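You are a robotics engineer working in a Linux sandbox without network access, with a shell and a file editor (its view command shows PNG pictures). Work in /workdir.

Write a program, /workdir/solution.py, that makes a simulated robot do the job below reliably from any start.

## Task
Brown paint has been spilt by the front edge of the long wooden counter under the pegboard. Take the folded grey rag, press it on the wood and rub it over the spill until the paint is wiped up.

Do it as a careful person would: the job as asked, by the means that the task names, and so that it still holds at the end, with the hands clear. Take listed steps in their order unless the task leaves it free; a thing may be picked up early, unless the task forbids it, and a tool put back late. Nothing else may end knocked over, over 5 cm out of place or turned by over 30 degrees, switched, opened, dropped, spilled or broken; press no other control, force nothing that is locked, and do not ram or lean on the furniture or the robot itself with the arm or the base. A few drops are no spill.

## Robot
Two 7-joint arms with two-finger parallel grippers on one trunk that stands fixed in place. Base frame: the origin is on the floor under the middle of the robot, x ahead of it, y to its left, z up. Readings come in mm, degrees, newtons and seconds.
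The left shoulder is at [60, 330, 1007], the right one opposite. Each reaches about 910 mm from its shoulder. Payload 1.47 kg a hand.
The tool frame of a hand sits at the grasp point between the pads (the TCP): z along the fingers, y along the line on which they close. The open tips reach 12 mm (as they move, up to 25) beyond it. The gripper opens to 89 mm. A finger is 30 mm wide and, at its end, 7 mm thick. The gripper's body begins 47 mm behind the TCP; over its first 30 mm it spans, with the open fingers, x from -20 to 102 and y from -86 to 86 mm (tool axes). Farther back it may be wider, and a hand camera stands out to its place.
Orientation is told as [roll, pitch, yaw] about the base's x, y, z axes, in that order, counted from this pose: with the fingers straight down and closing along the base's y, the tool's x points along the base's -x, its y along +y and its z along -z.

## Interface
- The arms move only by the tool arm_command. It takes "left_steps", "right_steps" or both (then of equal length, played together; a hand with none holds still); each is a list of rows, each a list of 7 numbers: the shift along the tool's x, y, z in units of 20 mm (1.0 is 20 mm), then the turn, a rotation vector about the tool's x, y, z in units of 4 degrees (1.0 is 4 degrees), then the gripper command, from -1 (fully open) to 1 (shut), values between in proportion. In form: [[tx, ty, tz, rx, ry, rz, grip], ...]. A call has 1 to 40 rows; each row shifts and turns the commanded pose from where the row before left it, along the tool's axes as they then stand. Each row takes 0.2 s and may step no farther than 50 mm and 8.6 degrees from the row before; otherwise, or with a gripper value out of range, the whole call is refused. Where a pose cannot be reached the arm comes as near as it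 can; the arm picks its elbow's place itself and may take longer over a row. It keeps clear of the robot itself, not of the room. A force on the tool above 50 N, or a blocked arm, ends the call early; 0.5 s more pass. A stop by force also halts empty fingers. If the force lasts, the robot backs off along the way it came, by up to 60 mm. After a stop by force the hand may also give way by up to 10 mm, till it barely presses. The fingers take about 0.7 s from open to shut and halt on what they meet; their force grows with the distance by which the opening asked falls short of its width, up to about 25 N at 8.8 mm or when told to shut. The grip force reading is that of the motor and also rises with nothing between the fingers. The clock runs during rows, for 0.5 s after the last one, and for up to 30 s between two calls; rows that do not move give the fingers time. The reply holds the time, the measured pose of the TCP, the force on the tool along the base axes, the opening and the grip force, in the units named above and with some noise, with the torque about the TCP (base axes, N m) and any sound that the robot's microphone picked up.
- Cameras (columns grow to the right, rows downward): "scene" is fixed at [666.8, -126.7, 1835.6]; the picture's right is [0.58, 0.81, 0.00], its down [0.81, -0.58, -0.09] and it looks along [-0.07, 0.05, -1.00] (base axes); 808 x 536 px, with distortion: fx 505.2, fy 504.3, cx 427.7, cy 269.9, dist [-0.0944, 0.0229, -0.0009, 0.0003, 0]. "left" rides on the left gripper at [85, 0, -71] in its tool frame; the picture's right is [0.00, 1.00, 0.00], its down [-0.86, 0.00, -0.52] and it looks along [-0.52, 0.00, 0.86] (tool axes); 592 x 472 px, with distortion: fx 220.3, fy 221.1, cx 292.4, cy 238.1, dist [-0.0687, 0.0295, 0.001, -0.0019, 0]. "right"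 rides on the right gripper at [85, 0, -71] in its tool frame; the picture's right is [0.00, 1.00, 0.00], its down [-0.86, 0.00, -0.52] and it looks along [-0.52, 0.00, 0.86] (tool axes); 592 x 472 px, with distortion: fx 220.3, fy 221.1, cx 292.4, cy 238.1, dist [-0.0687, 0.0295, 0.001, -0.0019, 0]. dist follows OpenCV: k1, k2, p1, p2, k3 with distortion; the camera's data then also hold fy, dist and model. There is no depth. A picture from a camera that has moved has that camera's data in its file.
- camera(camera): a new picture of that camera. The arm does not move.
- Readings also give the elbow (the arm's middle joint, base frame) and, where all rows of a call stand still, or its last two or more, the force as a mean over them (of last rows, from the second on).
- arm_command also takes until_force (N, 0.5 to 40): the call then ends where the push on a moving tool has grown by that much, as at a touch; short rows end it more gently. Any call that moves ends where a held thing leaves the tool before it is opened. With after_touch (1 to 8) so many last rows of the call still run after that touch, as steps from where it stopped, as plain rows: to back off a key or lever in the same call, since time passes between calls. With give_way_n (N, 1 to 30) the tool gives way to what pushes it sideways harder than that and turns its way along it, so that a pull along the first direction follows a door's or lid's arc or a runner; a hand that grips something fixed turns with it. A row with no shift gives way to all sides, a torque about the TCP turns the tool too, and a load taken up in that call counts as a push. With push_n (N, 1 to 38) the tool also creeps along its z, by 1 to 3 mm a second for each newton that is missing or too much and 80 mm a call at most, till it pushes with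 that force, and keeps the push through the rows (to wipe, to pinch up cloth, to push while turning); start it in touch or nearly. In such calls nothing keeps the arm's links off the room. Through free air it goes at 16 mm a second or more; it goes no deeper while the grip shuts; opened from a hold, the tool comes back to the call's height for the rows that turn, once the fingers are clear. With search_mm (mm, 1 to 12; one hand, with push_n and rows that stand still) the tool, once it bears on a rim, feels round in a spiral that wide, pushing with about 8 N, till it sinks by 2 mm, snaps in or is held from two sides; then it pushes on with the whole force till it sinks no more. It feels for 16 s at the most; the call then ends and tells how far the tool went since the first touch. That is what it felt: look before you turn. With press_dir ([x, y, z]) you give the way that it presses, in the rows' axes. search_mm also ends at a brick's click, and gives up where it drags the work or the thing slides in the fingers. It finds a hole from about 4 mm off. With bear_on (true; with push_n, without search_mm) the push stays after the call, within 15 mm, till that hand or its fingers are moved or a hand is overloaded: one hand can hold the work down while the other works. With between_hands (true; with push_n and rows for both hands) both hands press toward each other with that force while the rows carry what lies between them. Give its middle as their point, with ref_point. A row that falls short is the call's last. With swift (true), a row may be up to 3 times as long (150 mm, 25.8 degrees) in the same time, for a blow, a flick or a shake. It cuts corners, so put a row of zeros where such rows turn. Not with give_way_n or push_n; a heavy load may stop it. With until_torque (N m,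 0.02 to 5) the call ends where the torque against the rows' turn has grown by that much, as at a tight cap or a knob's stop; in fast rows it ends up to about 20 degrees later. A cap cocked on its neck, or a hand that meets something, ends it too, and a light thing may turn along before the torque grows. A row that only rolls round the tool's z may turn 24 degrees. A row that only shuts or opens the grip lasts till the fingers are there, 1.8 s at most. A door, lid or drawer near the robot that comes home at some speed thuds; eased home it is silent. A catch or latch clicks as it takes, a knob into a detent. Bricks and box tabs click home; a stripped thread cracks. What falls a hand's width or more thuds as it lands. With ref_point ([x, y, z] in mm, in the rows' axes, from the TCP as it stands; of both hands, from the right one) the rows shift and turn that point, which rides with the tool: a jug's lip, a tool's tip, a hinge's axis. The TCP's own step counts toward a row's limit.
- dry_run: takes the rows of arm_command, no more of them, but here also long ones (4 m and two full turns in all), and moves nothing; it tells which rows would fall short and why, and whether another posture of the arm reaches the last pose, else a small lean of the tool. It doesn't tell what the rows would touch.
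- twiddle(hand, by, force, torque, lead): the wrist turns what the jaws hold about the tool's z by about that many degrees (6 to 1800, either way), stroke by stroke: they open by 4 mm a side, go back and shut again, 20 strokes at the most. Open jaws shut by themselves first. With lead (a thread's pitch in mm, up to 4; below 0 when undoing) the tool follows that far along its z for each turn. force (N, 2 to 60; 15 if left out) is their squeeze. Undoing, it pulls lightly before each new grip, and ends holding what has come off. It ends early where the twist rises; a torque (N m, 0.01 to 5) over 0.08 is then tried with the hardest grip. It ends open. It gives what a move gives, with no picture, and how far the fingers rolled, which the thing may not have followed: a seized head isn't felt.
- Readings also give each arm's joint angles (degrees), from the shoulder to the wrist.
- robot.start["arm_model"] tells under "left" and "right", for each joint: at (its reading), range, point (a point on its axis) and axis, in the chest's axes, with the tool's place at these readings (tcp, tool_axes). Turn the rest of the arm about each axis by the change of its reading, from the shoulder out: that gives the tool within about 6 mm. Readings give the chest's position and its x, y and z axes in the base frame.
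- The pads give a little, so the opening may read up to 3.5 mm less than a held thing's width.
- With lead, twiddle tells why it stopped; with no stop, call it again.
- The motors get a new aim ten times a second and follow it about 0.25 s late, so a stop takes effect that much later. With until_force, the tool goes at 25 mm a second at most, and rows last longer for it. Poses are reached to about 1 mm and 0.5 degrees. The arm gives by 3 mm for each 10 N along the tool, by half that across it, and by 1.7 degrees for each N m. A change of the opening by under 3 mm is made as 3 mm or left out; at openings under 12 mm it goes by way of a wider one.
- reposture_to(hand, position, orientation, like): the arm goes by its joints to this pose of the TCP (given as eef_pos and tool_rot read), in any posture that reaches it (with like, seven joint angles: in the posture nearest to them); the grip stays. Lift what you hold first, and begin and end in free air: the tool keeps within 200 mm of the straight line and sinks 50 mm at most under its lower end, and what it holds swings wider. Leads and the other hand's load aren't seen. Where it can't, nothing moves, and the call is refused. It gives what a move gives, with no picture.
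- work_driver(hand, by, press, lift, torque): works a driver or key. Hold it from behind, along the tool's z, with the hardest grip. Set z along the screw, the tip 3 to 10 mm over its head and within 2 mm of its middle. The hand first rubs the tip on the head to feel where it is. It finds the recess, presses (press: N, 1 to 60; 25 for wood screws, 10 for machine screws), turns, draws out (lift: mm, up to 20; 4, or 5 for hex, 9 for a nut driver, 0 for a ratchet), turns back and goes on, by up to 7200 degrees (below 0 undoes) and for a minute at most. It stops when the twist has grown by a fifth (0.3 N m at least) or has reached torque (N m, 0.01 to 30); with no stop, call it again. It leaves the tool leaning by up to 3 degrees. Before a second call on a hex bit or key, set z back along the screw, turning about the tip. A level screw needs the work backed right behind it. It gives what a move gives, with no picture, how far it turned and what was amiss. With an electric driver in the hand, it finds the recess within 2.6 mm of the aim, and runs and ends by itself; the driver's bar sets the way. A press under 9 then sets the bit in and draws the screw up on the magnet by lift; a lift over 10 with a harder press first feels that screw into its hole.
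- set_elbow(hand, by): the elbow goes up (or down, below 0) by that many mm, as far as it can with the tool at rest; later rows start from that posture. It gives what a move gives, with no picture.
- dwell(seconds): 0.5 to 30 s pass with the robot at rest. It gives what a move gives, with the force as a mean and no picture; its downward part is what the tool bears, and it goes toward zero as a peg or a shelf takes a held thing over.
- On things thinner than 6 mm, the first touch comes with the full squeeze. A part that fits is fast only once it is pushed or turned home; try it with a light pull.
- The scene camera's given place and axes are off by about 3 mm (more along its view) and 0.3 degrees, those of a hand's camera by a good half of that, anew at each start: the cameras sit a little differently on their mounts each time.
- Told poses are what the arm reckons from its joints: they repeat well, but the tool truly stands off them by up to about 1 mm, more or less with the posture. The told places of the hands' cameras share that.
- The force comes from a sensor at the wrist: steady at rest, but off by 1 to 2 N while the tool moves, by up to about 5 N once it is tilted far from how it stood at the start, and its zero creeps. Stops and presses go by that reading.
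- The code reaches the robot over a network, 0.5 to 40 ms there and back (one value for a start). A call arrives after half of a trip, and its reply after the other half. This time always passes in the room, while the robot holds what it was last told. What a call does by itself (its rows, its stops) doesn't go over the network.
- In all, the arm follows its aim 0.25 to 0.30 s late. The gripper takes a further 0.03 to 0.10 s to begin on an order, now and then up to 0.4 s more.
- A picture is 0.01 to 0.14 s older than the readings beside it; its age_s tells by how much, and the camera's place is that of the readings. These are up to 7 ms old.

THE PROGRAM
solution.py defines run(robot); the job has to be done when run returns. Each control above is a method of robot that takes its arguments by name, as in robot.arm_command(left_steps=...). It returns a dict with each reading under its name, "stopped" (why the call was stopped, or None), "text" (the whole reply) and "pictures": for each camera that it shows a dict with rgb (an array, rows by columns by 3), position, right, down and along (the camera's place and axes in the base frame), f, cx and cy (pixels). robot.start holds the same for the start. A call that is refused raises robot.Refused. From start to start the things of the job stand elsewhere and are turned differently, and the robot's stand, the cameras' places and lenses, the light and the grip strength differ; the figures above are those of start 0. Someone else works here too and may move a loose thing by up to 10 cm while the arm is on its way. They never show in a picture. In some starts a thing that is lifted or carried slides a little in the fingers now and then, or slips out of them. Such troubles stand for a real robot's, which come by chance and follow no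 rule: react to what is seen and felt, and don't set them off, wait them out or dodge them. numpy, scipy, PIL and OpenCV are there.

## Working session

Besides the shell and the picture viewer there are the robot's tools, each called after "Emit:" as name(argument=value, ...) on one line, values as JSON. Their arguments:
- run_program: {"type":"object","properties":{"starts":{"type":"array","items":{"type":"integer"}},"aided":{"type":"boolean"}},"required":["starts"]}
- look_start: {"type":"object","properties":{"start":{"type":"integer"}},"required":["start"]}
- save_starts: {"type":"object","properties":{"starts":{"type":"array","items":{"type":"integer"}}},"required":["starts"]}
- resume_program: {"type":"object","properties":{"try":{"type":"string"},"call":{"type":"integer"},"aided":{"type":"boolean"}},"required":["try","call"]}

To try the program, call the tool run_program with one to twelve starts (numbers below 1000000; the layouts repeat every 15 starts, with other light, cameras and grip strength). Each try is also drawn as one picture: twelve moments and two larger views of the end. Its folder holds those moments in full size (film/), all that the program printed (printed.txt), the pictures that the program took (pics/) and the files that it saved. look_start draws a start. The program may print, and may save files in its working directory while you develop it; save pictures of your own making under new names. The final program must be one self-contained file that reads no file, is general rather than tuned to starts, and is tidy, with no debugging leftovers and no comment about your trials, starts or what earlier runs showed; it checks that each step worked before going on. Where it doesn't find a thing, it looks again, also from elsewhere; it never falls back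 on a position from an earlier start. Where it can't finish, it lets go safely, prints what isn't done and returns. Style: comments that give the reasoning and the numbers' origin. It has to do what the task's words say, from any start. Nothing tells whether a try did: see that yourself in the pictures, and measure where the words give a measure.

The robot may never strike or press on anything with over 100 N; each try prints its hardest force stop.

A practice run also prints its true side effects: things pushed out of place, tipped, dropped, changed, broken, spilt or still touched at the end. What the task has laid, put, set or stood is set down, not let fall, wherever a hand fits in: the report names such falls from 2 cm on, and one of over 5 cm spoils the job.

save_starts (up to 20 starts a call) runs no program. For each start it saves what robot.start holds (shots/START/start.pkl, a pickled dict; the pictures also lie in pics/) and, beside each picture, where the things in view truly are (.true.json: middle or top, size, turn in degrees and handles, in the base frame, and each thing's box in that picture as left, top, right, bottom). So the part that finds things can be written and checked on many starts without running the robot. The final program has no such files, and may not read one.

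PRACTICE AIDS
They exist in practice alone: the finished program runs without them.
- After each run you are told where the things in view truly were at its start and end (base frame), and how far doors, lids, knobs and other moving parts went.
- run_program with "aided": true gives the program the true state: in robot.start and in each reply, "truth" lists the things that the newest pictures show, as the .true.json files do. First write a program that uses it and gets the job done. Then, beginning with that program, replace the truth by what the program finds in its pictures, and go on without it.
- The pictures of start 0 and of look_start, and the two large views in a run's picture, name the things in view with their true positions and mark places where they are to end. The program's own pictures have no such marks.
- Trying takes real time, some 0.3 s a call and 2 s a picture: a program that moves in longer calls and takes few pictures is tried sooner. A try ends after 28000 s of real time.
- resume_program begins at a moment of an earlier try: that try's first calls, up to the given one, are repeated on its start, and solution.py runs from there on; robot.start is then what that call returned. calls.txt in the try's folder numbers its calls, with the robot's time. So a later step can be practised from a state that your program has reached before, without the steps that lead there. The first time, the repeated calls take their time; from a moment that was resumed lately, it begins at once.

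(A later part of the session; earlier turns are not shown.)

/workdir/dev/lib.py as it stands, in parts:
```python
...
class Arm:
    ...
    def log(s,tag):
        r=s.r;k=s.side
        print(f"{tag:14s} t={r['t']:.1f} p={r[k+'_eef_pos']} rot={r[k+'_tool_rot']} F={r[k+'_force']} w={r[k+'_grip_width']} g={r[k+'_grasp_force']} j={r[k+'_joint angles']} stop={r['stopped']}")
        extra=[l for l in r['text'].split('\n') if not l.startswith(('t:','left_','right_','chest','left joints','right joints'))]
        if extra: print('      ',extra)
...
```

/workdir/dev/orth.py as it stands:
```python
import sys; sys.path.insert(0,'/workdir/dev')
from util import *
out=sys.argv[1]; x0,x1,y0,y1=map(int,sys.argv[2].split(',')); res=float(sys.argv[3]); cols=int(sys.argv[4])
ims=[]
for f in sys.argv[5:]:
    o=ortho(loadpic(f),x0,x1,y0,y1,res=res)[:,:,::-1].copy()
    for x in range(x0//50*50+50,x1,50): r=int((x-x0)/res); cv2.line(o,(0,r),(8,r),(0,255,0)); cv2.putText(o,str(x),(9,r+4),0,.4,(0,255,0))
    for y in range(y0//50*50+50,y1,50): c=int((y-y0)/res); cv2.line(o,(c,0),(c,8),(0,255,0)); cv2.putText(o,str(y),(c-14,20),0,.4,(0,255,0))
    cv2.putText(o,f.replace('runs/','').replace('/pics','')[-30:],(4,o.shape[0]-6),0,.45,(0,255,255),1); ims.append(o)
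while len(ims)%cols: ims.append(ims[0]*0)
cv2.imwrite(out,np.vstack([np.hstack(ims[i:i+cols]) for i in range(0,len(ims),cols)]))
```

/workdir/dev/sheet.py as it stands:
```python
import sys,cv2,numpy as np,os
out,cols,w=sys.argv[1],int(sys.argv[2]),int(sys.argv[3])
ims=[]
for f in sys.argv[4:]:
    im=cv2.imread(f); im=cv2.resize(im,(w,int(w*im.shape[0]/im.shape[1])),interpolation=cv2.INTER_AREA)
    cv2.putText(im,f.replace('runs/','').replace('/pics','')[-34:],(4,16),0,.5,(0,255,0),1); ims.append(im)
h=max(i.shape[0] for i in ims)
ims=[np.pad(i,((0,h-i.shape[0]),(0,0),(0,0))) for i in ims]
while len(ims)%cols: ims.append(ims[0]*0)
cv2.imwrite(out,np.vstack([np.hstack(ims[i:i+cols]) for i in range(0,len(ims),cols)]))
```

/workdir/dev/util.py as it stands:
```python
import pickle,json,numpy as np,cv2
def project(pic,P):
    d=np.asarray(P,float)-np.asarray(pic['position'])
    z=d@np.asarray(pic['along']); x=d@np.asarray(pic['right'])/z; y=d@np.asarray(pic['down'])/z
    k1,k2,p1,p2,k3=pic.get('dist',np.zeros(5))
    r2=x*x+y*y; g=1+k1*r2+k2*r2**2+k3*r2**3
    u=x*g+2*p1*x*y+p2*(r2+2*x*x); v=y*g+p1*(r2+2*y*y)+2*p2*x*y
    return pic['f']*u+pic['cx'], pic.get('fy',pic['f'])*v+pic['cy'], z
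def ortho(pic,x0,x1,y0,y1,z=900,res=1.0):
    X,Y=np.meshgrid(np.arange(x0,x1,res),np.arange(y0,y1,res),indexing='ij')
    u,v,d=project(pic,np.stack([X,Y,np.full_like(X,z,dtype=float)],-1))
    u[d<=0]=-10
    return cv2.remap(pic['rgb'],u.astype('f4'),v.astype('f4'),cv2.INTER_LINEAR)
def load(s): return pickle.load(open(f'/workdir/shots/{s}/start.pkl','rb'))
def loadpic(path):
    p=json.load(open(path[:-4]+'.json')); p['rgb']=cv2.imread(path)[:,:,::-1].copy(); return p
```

View /tmp/s.png

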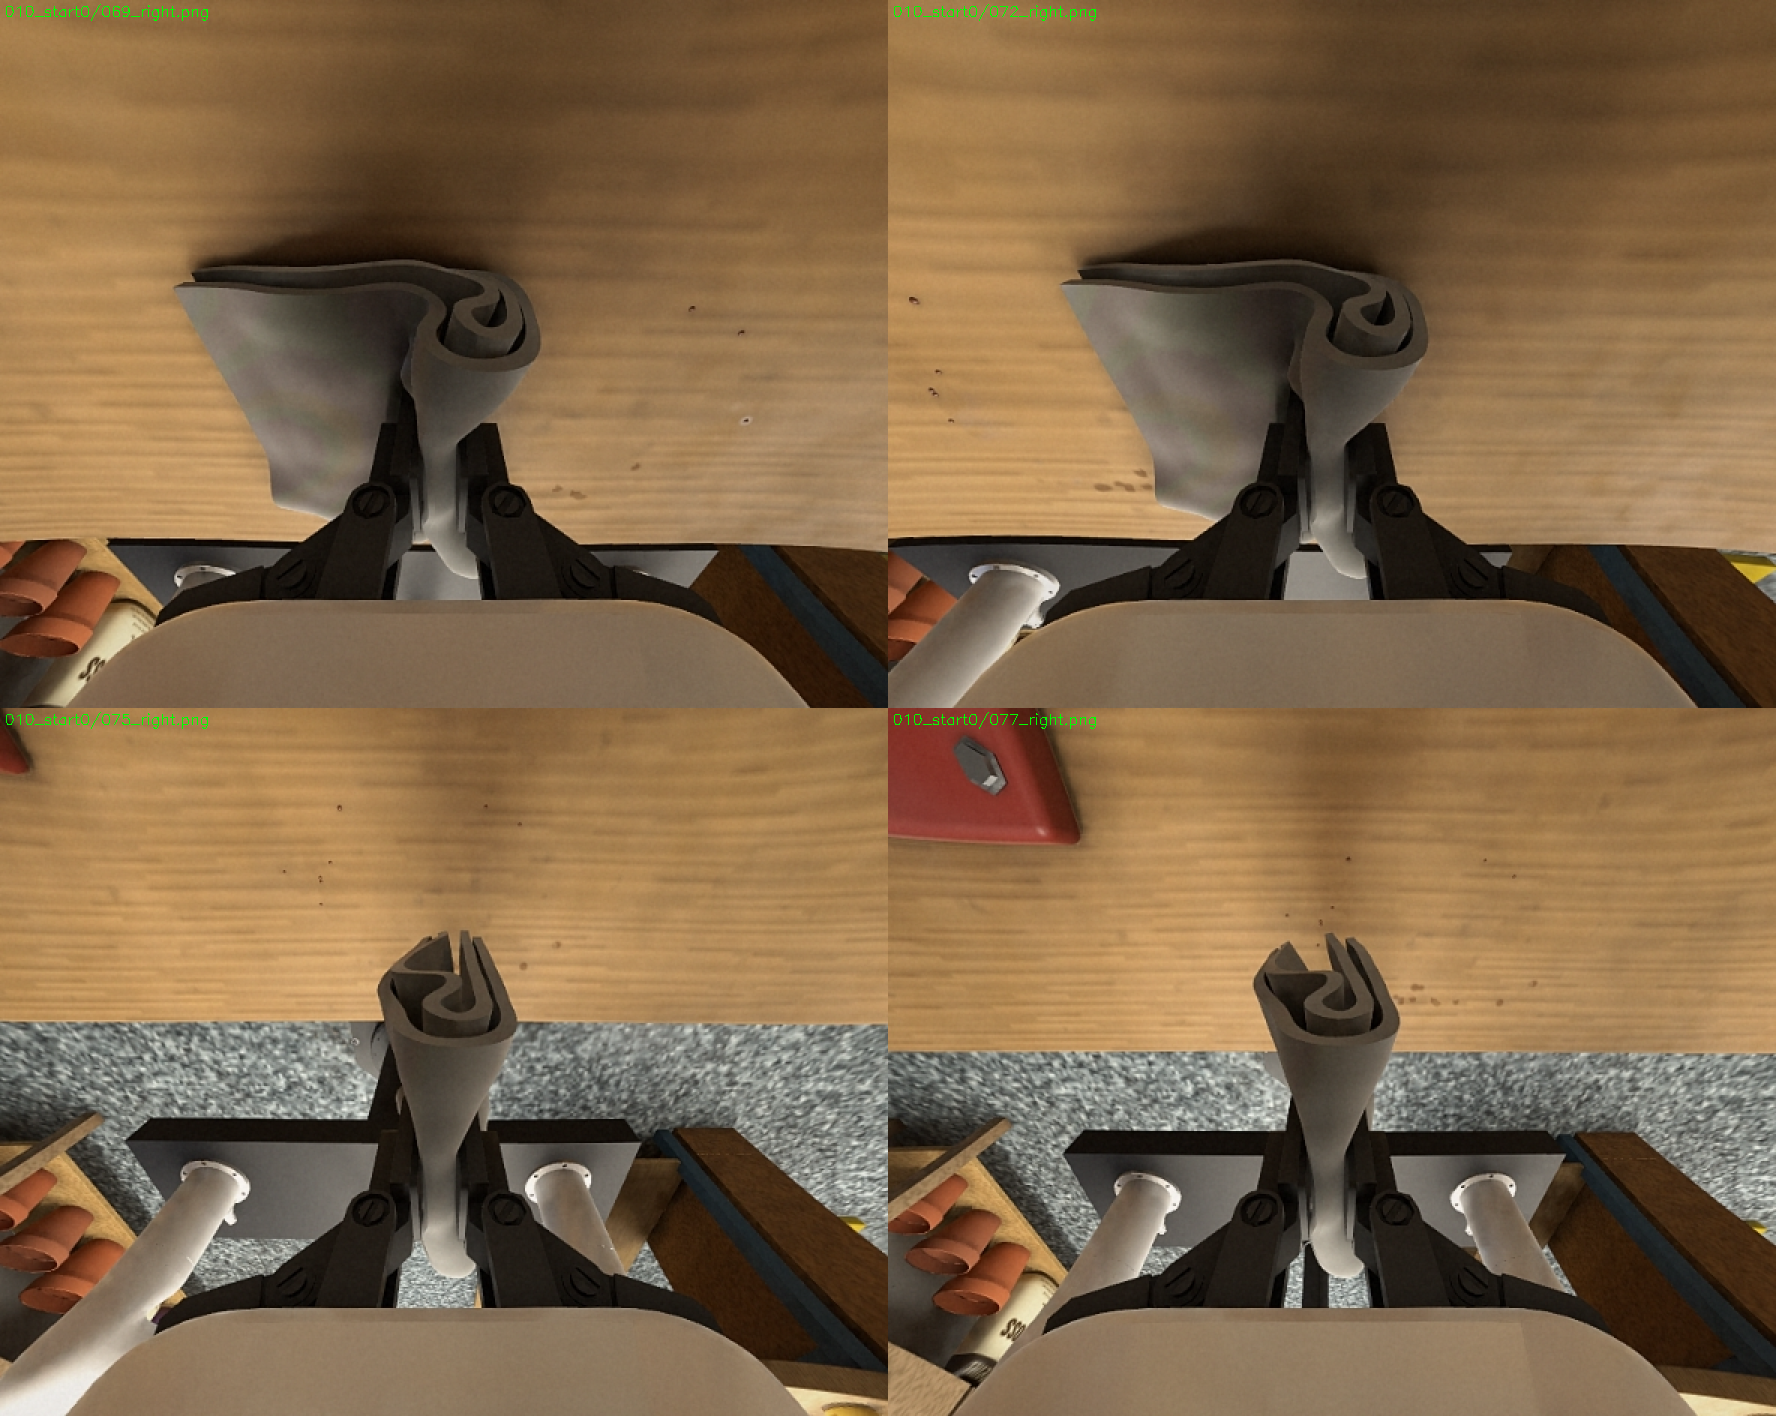

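Emit:
save_starts(starts=[100,101,102,103,104,105,106,107,108,109,110,111,112,113,114,115,116,117,118,119])

```text
shots/100: start.pkl, pics/000_scene.true.json, pics/000_right.true.json, pics/000_left.true.json
shots/101: start.pkl, pics/000_scene.true.json, pics/000_right.true.json, pics/000_left.true.json
shots/102: start.pkl, pics/000_scene.true.json, pics/000_right.true.json, pics/000_left.true.json
shots/103: start.pkl, pics/000_scene.true.json, pics/000_right.true.json, pics/000_left.true.json
shots/104: start.pkl, pics/000_scene.true.json, pics/000_right.true.json, pics/000_left.true.json
shots/105: start.pkl, pics/000_scene.true.json, pics/000_right.true.json, pics/000_left.true.json
shots/106: start.pkl, pics/000_scene.true.json, pics/000_right.true.json, pics/000_left.true.json
shots/107: start.pkl, pics/000_scene.true.json, pics/000_right.true.json, pics/000_left.true.json
shots/108: start.pkl, pics/000_scene.true.json, pics/000_right.true.json, pics/000_left.true.json
shots/109: start.pkl, pics/000_scene.true.json, pics/000_right.true.json, pics/000_left.true.json
shots/110: start.pkl, pics/000_scene.true.json, pics/000_right.true.json, pics/000_left.true.json
shots/111: start.pkl, pics/000_scene.true.json, pics/000_right.true.json, pics/000_left.true.json
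shots/112: start.pkl, pics/000_scene.true.json, pics/000_right.true.json, pics/000_left.true.json
shots/113: start.pkl, pics/000_scene.true.json, pics/000_right.true.json, pics/000_left.true.json
shots/114: start.pkl, pics/000_scene.true.json, pics/000_right.true.json, pics/000_left.true.json
shots/115: start.pkl, pics/000_scene.true.json, pics/000_right.true.json, pics/000_left.true.json
shots/116: start.pkl, pics/000_scene.true.json, pics/000_right.true.json, pics/000_left.true.json
shots/117: start.pkl, pics/000_scene.true.json, pics/000_right.true.json, pics/000_left.true.json
shots/118: start.pkl, pics/000_scene.true.json, pics/000_right.true.json, pics/000_left.true.json
shots/119: start.pkl, pics/000_scene.true.json, pics/000_right.true.json, pics/000_left.true.json
```

```bash
cd /workdir; python3 dev/sheet.py /tmp/s.png 5 390 $(for s in $(seq 100 119); do echo shots/$s/pics/000_scene.png; done); python3 dev/sheet.py /tmp/s2.png 6 320 $(for s in $(seq 100 111); do echo shots/$s/pics/000_left.png shots/$s/pics/000_right.png; done); for s in $(seq 100 119); do python3 -c "
import json;t=json.load(open('shots/$s/pics/000_scene.true.json'));print($s,[ (x['centre'],x['corners'][0]) for x in t['things'] if 'rag' in x['name']])"; done
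```

```text
100 [([901.0, -91.0, 906.0], [840.0, -212.0, 903.0])]
101 [([901.0, -191.0, 906.0], [840.0, -312.0, 903.0])]
102 [([901.0, -141.0, 906.0], [840.0, -262.0, 903.0])]
103 [([901.0, -141.0, 906.0], [840.0, -262.0, 903.0])]
104 [([901.0, -141.0, 906.0], [840.0, -262.0, 903.0])]
105 [([901.0, -141.0, 906.0], [840.0, -262.0, 903.0])]
106 [([901.0, -91.0, 906.0], [840.0, -212.0, 903.0])]
107 [([901.0, -141.0, 906.0], [840.0, -262.0, 903.0])]
108 [([901.0, -191.0, 906.0], [840.0, -312.0, 903.0])]
109 [([901.0, -141.0, 906.0], [840.0, -262.0, 903.0])]
110 [([901.0, -141.0, 906.0], [840.0, -262.0, 903.0])]
111 [([901.0, -141.0, 906.0], [840.0, -262.0, 903.0])]
112 [([901.0, -141.0, 906.0], [840.0, -262.0, 903.0])]
113 [([901.0, -141.0, 906.0], [840.0, -262.0, 903.0])]
114 [([901.0, -190.0, 906.0], [840.0, -311.0, 903.0])]
115 [([901.0, -91.0, 906.0], [840.0, -212.0, 903.0])]
116 [([901.0, -190.0, 906.0], [840.0, -311.0, 903.0])]
117 [([901.0, -141.0, 906.0], [840.0, -262.0, 903.0])]
118 [([901.0, -141.0, 906.0], [840.0, -262.0, 903.0])]
119 [([901.0, -141.0, 906.0], [840.0, -262.0, 903.0])]
```

View /tmp/s.png

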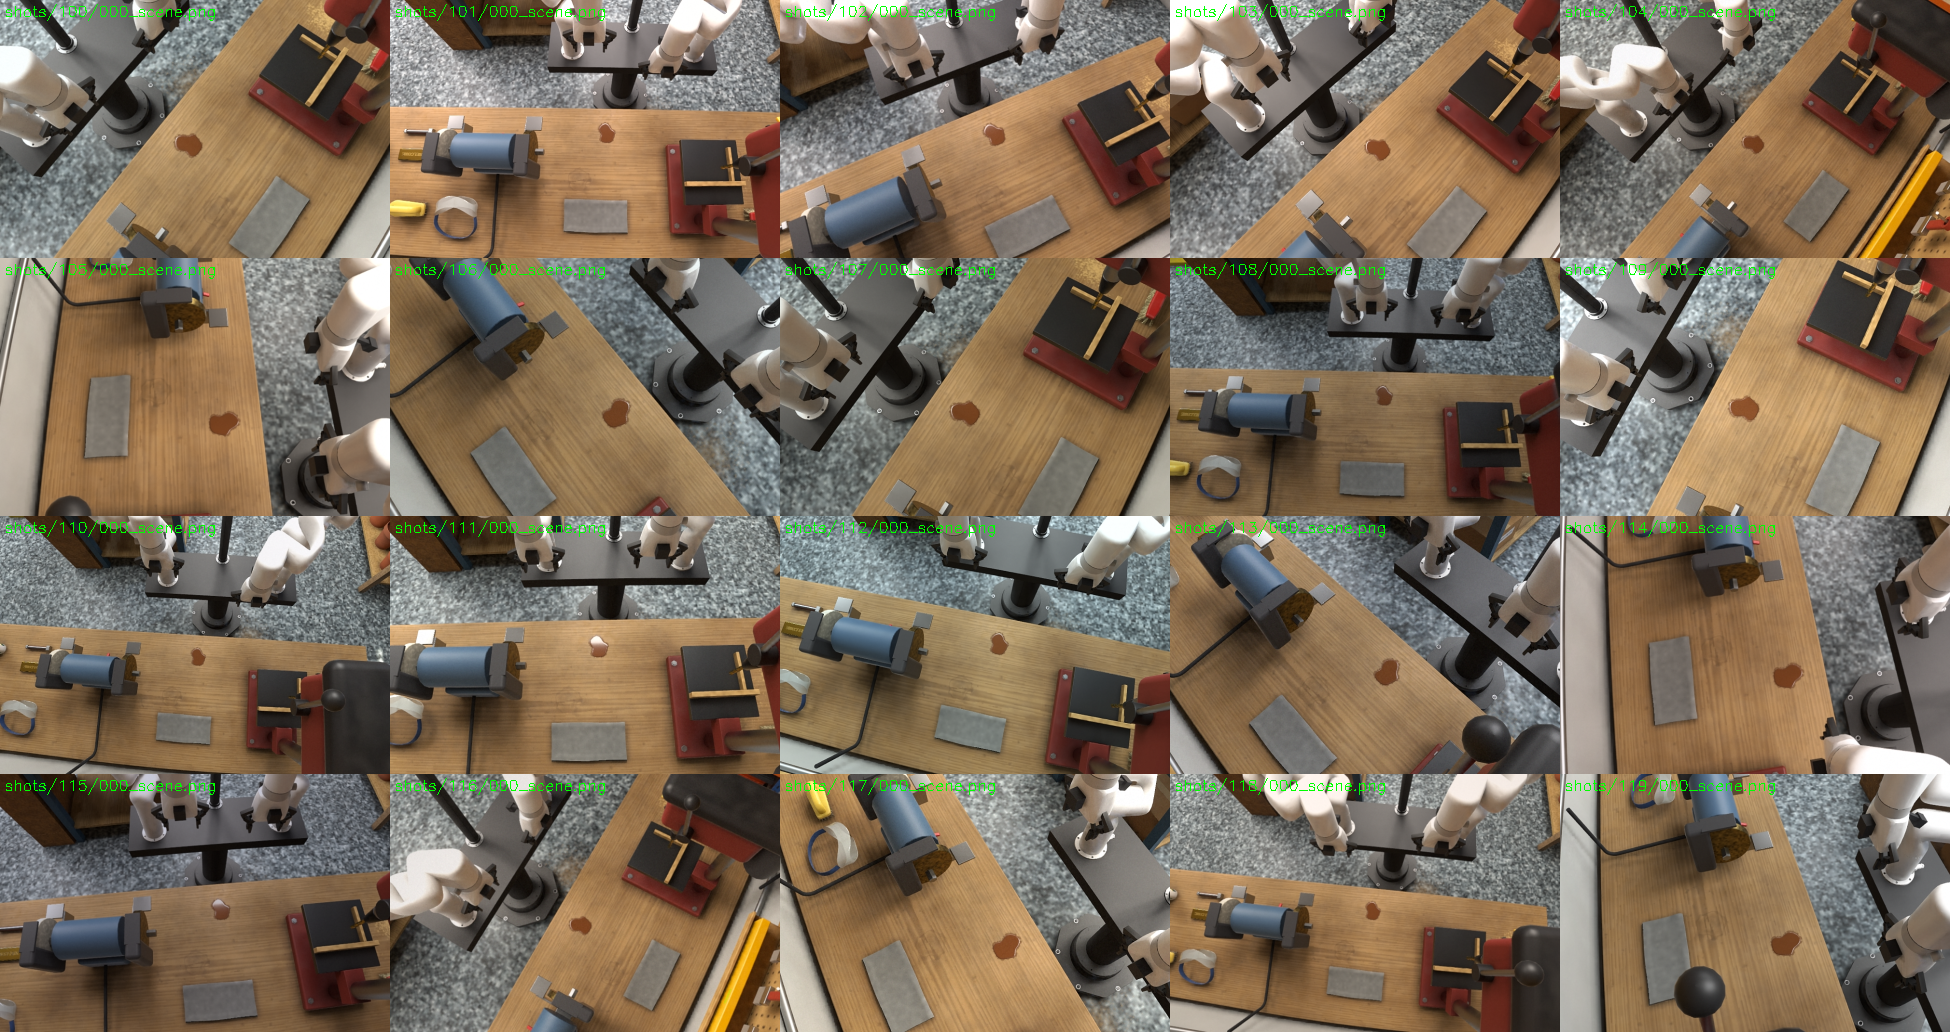

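View /tmp/s2.png

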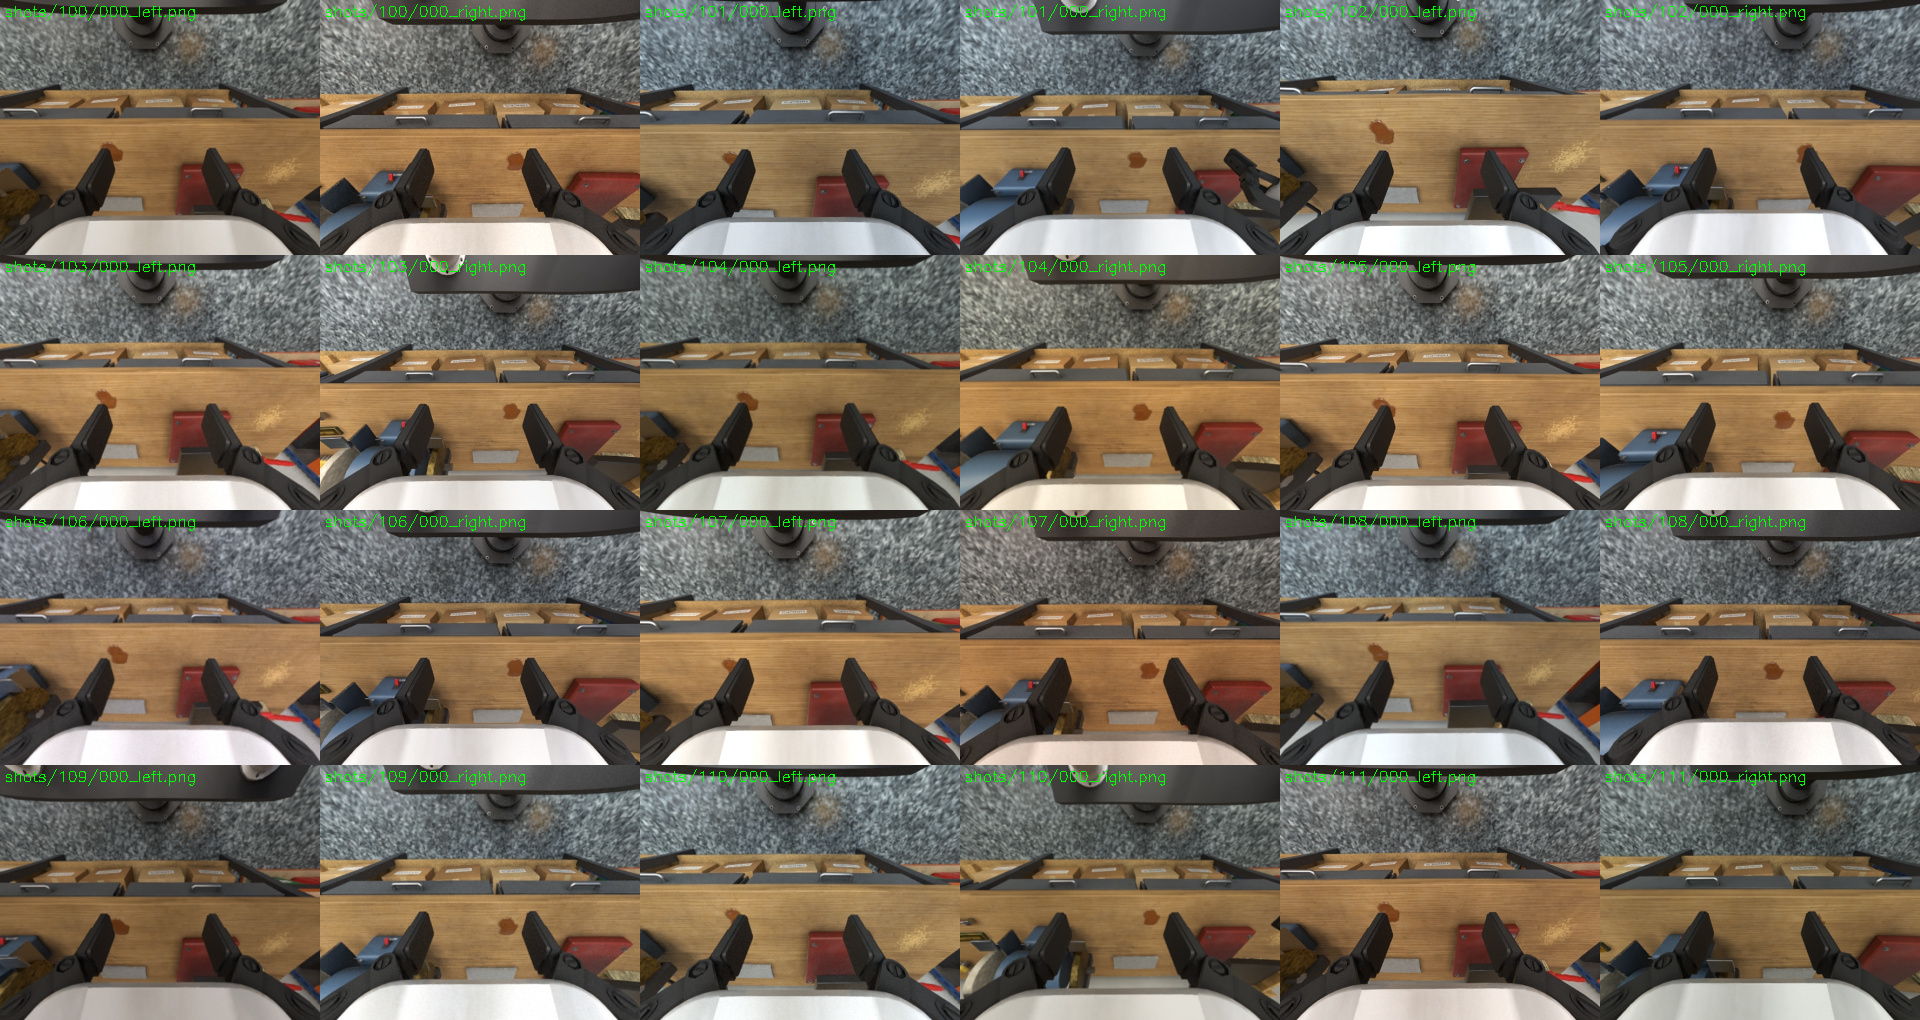

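```bash
cd /workdir; cat > dev/stats.py <<'EOF'
import sys; sys.path.insert(0,'dev')
from util import *
S=list(range(15))+list(range(100,120))
def ch(o):
    l=np.log(o.astype('f4')+4); return np.stack([l[...,0]-l[...,1],l[...,1]-l[...,2],l.mean(-1)],-1)
for s in S:
    d=load(s); t=json.load(open(f'shots/{s}/pics/000_scene.true.json'))
    dy=int([x for x in t['things'] if 'rag' in x['name']][0]['centre'][1]+141)
    p=d['pictures']['scene']
    def reg(x0,x1,y0,y1):
        o=cv2.GaussianBlur(ortho(p,x0,x1,y0+dy,y1+dy,res=2),(0,0),1); m=o.sum(-1)>0
        return ch(o)[m]
    w=reg(630,820,-320,100); r=reg(855,945,-245,-40); pt=reg(575,598,-112,-88); f=reg(480,520,-300,100)
    m=np.median(w,0)
    q=lambda a:' '.join(f'{np.percentile(a[:,i]-m[i],1):+.2f}/{np.percentile(a[:,i]-m[i],99):+.2f}' for i in range(3))
    print(f'{s:3d}',np.round(m,2),'| wood',q(w),'| front',q(f),'| rag',np.round(np.median(r,0)-m,2),'| paint',np.round(np.median(pt,0)-m,2))
EOF
python3 dev/stats.py
```

```text
  0 [0.25 0.41 4.76] | wood -0.03/+0.03 -0.04/+0.04 -0.20/+0.15 | front -0.05/-0.02 -0.06/-0.01 +0.11/+0.31 | rag [-0.23 -0.33  0.01] | paint [ 0.3   0.27 -0.52]
  1 [0.24 0.38 4.76] | wood -0.03/+0.03 -0.04/+0.03 -0.20/+0.11 | front -0.04/-0.01 -0.07/-0.01 +0.03/+0.26 | rag [-0.21 -0.31 -0.03] | paint [ 0.26  0.12 -0.48]
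  2 [0.3  0.44 4.6 ] | wood -0.03/+0.03 -0.04/+0.04 -0.18/+0.13 | front -0.05/-0.00 -0.06/+0.01 +0.03/+0.27 | rag [-0.22 -0.32 -0.03] | paint [ 0.29  0.22 -0.55]
  3 [0.19 0.33 4.99] | wood -0.02/+0.03 -0.04/+0.03 -0.20/+0.11 | front -0.03/-0.01 -0.08/-0.02 +0.08/+0.27 | rag [-0.21 -0.31 -0.04] | paint [ 0.3   0.18 -0.54]
  4 [0.25 0.38 4.8 ] | wood -0.03/+0.03 -0.04/+0.04 -0.19/+0.12 | front -0.04/-0.01 -0.07/+0.00 +0.08/+0.28 | rag [-0.22 -0.32 -0.04] | paint [ 0.29  0.22 -0.53]
  5 [0.26 0.43 4.76] | wood -0.02/+0.03 -0.04/+0.04 -0.21/+0.14 | front -0.04/-0.01 -0.07/-0.01 +0.09/+0.27 | rag [-0.22 -0.33  0.01] | paint [ 0.31  0.25 -0.54]
  6 [0.18 0.31 4.92] | wood -0.02/+0.04 -0.05/+0.04 -0.24/+0.14 | front -0.04/-0.01 -0.09/-0.02 +0.09/+0.30 | rag [-0.21 -0.3  -0.01] | paint [ 0.26  0.09 -0.41]
  7 [0.22 0.38 4.87] | wood -0.03/+0.03 -0.04/+0.04 -1.25/+0.14 | front -0.04/-0.01 -0.06/+0.02 +0.07/+0.27 | rag [-0.22 -0.33 -0.02] | paint [ 0.3   0.25 -0.57]
  8 [0.22 0.34 4.82] | wood -0.03/+0.03 -0.04/+0.04 -0.22/+0.15 | front -0.04/-0.01 -0.07/-0.00 +0.07/+0.26 | rag [-0.22 -0.31 -0.02] | paint [ 0.29  0.23 -0.59]
  9 [0.19 0.33 4.95] | wood -0.02/+0.03 -0.04/+0.03 -0.20/+0.13 | front -0.03/+0.00 -0.09/-0.00 +0.03/+0.27 | rag [-0.2  -0.3  -0.05] | paint [ 0.13 -0.1  -0.18]
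 10 [0.22 0.34 4.9 ] | wood -0.02/+0.03 -0.04/+0.05 -0.19/+0.14 | front -0.03/+0.01 -0.08/+0.03 -0.03/+0.26 | rag [-0.2  -0.3  -0.03] | paint [ 0.23  0.03 -0.36]
 11 [0.22 0.35 4.86] | wood -0.02/+0.04 -0.04/+0.04 -0.24/+0.15 | front -0.04/-0.01 -0.08/-0.01 +0.06/+0.29 | rag [-0.22 -0.31 -0.03] | paint [ 0.31  0.26 -0.55]
 12 [0.24 0.35 4.92] | wood -0.03/+0.03 -0.03/+0.03 -0.23/+0.16 | front -0.04/-0.02 -0.07/-0.01 +0.10/+0.31 | rag [-0.22 -0.31 -0.  ] | paint [ 0.29  0.22 -0.49]
 13 [0.23 0.38 4.84] | wood -0.02/+0.03 -0.04/+0.04 -0.21/+0.13 | front -0.03/-0.01 -0.08/-0.02 +0.09/+0.29 | rag [-0.21 -0.33 -0.03] | paint [ 0.32  0.25 -0.57]
 14 [0.23 0.37 4.93] | wood -0.02/+0.03 -0.04/+0.04 -0.23/+0.13 | front -0.03/-0.00 -0.08/-0.01 +0.01/+0.26 | rag [-0.2  -0.32 -0.03] | paint [ 0.32  0.23 -0.54]
100 [0.23 0.39 4.84] | wood -0.02/+0.03 -0.04/+0.04 -0.18/+0.13 | front -0.04/-0.00 -0.07/+0.01 +0.03/+0.26 | rag [-0.22 -0.33  0.02] | paint [ 0.31  0.25 -0.57]
101 [0.28 0.37 4.93] | wood -0.02/+0.03 -0.04/+0.03 -0.18/+0.12 | front -0.03/+0.01 -0.08/+0.02 -0.06/+0.25 | rag [-0.21 -0.31 -0.03] | paint [ 0.29  0.19 -0.54]
102 [0.28 0.37 4.83] | wood -0.03/+0.04 -0.05/+0.05 -0.19/+0.15 | front -0.05/-0.01 -0.08/-0.00 +0.14/+0.30 | rag [-0.22 -0.32 -0.01] | paint [ 0.28  0.18 -0.45]
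103 [0.28 0.4  4.88] | wood -0.02/+0.03 -0.04/+0.04 -0.17/+0.12 | front -0.04/-0.01 -0.07/+0.00 +0.08/+0.25 | rag [-0.21 -0.33 -0.01] | paint [ 0.31  0.23 -0.55]
104 [0.29 0.42 4.73] | wood -0.03/+0.03 -0.05/+0.04 -0.17/+0.12 | front -0.04/-0.00 -0.05/+0.02 +0.04/+0.25 | rag [-0.22 -0.32 -0.01] | paint [ 0.3   0.27 -0.57]
105 [0.29 0.42 4.76] | wood -0.02/+0.02 -0.03/+0.04 -0.21/+0.15 | front -0.05/-0.00 -0.05/-0.00 +0.04/+0.27 | rag [-0.23 -0.34  0.01] | paint [ 0.29  0.26 -0.56]
106 [0.22 0.37 4.73] | wood -0.03/+0.03 -0.04/+0.03 -0.20/+0.12 | front -0.04/-0.01 -0.06/-0.01 +0.05/+0.29 | rag [-0.23 -0.34 -0.  ] | paint [ 0.31  0.24 -0.54]
107 [0.24 0.41 4.75] | wood -0.02/+0.03 -0.04/+0.04 -0.21/+0.14 | front -0.04/+0.01 -0.06/+0.02 -0.02/+0.25 | rag [-0.22 -0.33 -0.01] | paint [ 0.32  0.26 -0.56]
108 [0.22 0.34 4.61] | wood -0.02/+0.03 -0.04/+0.04 -0.18/+0.12 | front -0.04/-0.00 -0.07/+0.01 +0.03/+0.26 | rag [-0.22 -0.32 -0.04] | paint [ 0.28  0.18 -0.55]
109 [0.22 0.38 4.99] | wood -0.02/+0.03 -0.03/+0.03 -0.18/+0.12 | front -0.03/+0.01 -0.07/+0.02 -0.04/+0.21 | rag [-0.22 -0.33  0.01] | paint [ 0.31  0.23 -0.56]
110 [0.24 0.38 4.78] | wood -0.02/+0.03 -0.04/+0.04 -0.20/+0.13 | front -0.04/-0.00 -0.07/+0.00 +0.03/+0.25 | rag [-0.22 -0.33 -0.03] | paint [ 0.31  0.26 -0.56]
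111 [0.24 0.37 4.88] | wood -0.03/+0.04 -0.04/+0.04 -0.19/+0.12 | front -0.04/-0.01 -0.08/+0.00 +0.04/+0.28 | rag [-0.21 -0.3  -0.03] | paint [ 0.23  0.03 -0.36]
112 [0.17 0.35 4.84] | wood -0.02/+0.03 -0.04/+0.03 -0.21/+0.13 | front -0.04/+0.00 -0.06/+0.00 -0.04/+0.27 | rag [-0.22 -0.31 -0.01] | paint [ 0.3   0.23 -0.52]
113 [0.22 0.33 4.76] | wood -0.03/+0.03 -0.04/+0.04 -0.22/+0.14 | front -0.04/-0.01 -0.07/-0.01 +0.06/+0.28 | rag [-0.22 -0.32 -0.02] | paint [ 0.3   0.25 -0.57]
114 [0.29 0.4  4.72] | wood -0.03/+0.03 -0.04/+0.03 -0.20/+0.14 | front -0.13/-0.01 -0.26/-0.01 -1.02/+0.31 | rag [-0.23 -0.34 -0.01] | paint [ 0.3   0.26 -0.57]
115 [0.24 0.32 4.61] | wood -0.02/+0.03 -0.04/+0.04 -0.17/+0.13 | front -0.04/-0.01 -0.08/-0.01 +0.09/+0.29 | rag [-0.21 -0.31 -0.02] | paint [ 0.24  0.03 -0.37]
116 [0.27 0.42 4.8 ] | wood -0.02/+0.03 -0.04/+0.04 -0.17/+0.12 | front -0.04/+0.01 -0.06/+0.04 -0.06/+0.22 | rag [-0.21 -0.33 -0.01] | paint [ 0.33  0.27 -0.58]
117 [0.25 0.41 4.9 ] | wood -0.02/+0.04 -0.04/+0.04 -0.56/+0.14 | front -0.03/-0.00 -0.06/+0.00 +0.02/+0.25 | rag [-0.21 -0.32 -0.01] | paint [ 0.32  0.26 -0.58]
118 [0.27 0.41 4.78] | wood -0.02/+0.03 -0.04/+0.04 -0.21/+0.14 | front -0.04/-0.02 -0.07/-0.01 +0.08/+0.27 | rag [-0.22 -0.33 -0.  ] | paint [ 0.31  0.25 -0.55]
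119 [0.23 0.37 4.73] | wood -0.23/+0.03 -0.37/+0.04 -0.94/+0.14 | front -0.04/-0.00 -0.05/-0.00 +0.00/+0.27 | rag [-0.23 -0.33  0.01] | paint [ 0.3   0.27 -0.55]
```

```bash
cd /workdir; python3 dev/orth.py /tmp/o.png 450,680,-260,80 0.55 3 runs/009*/pics/{048,051,054,056,060}_right.png runs/010*/pics/{069,072,075,077}_right.png
```

```text
(no output)
```

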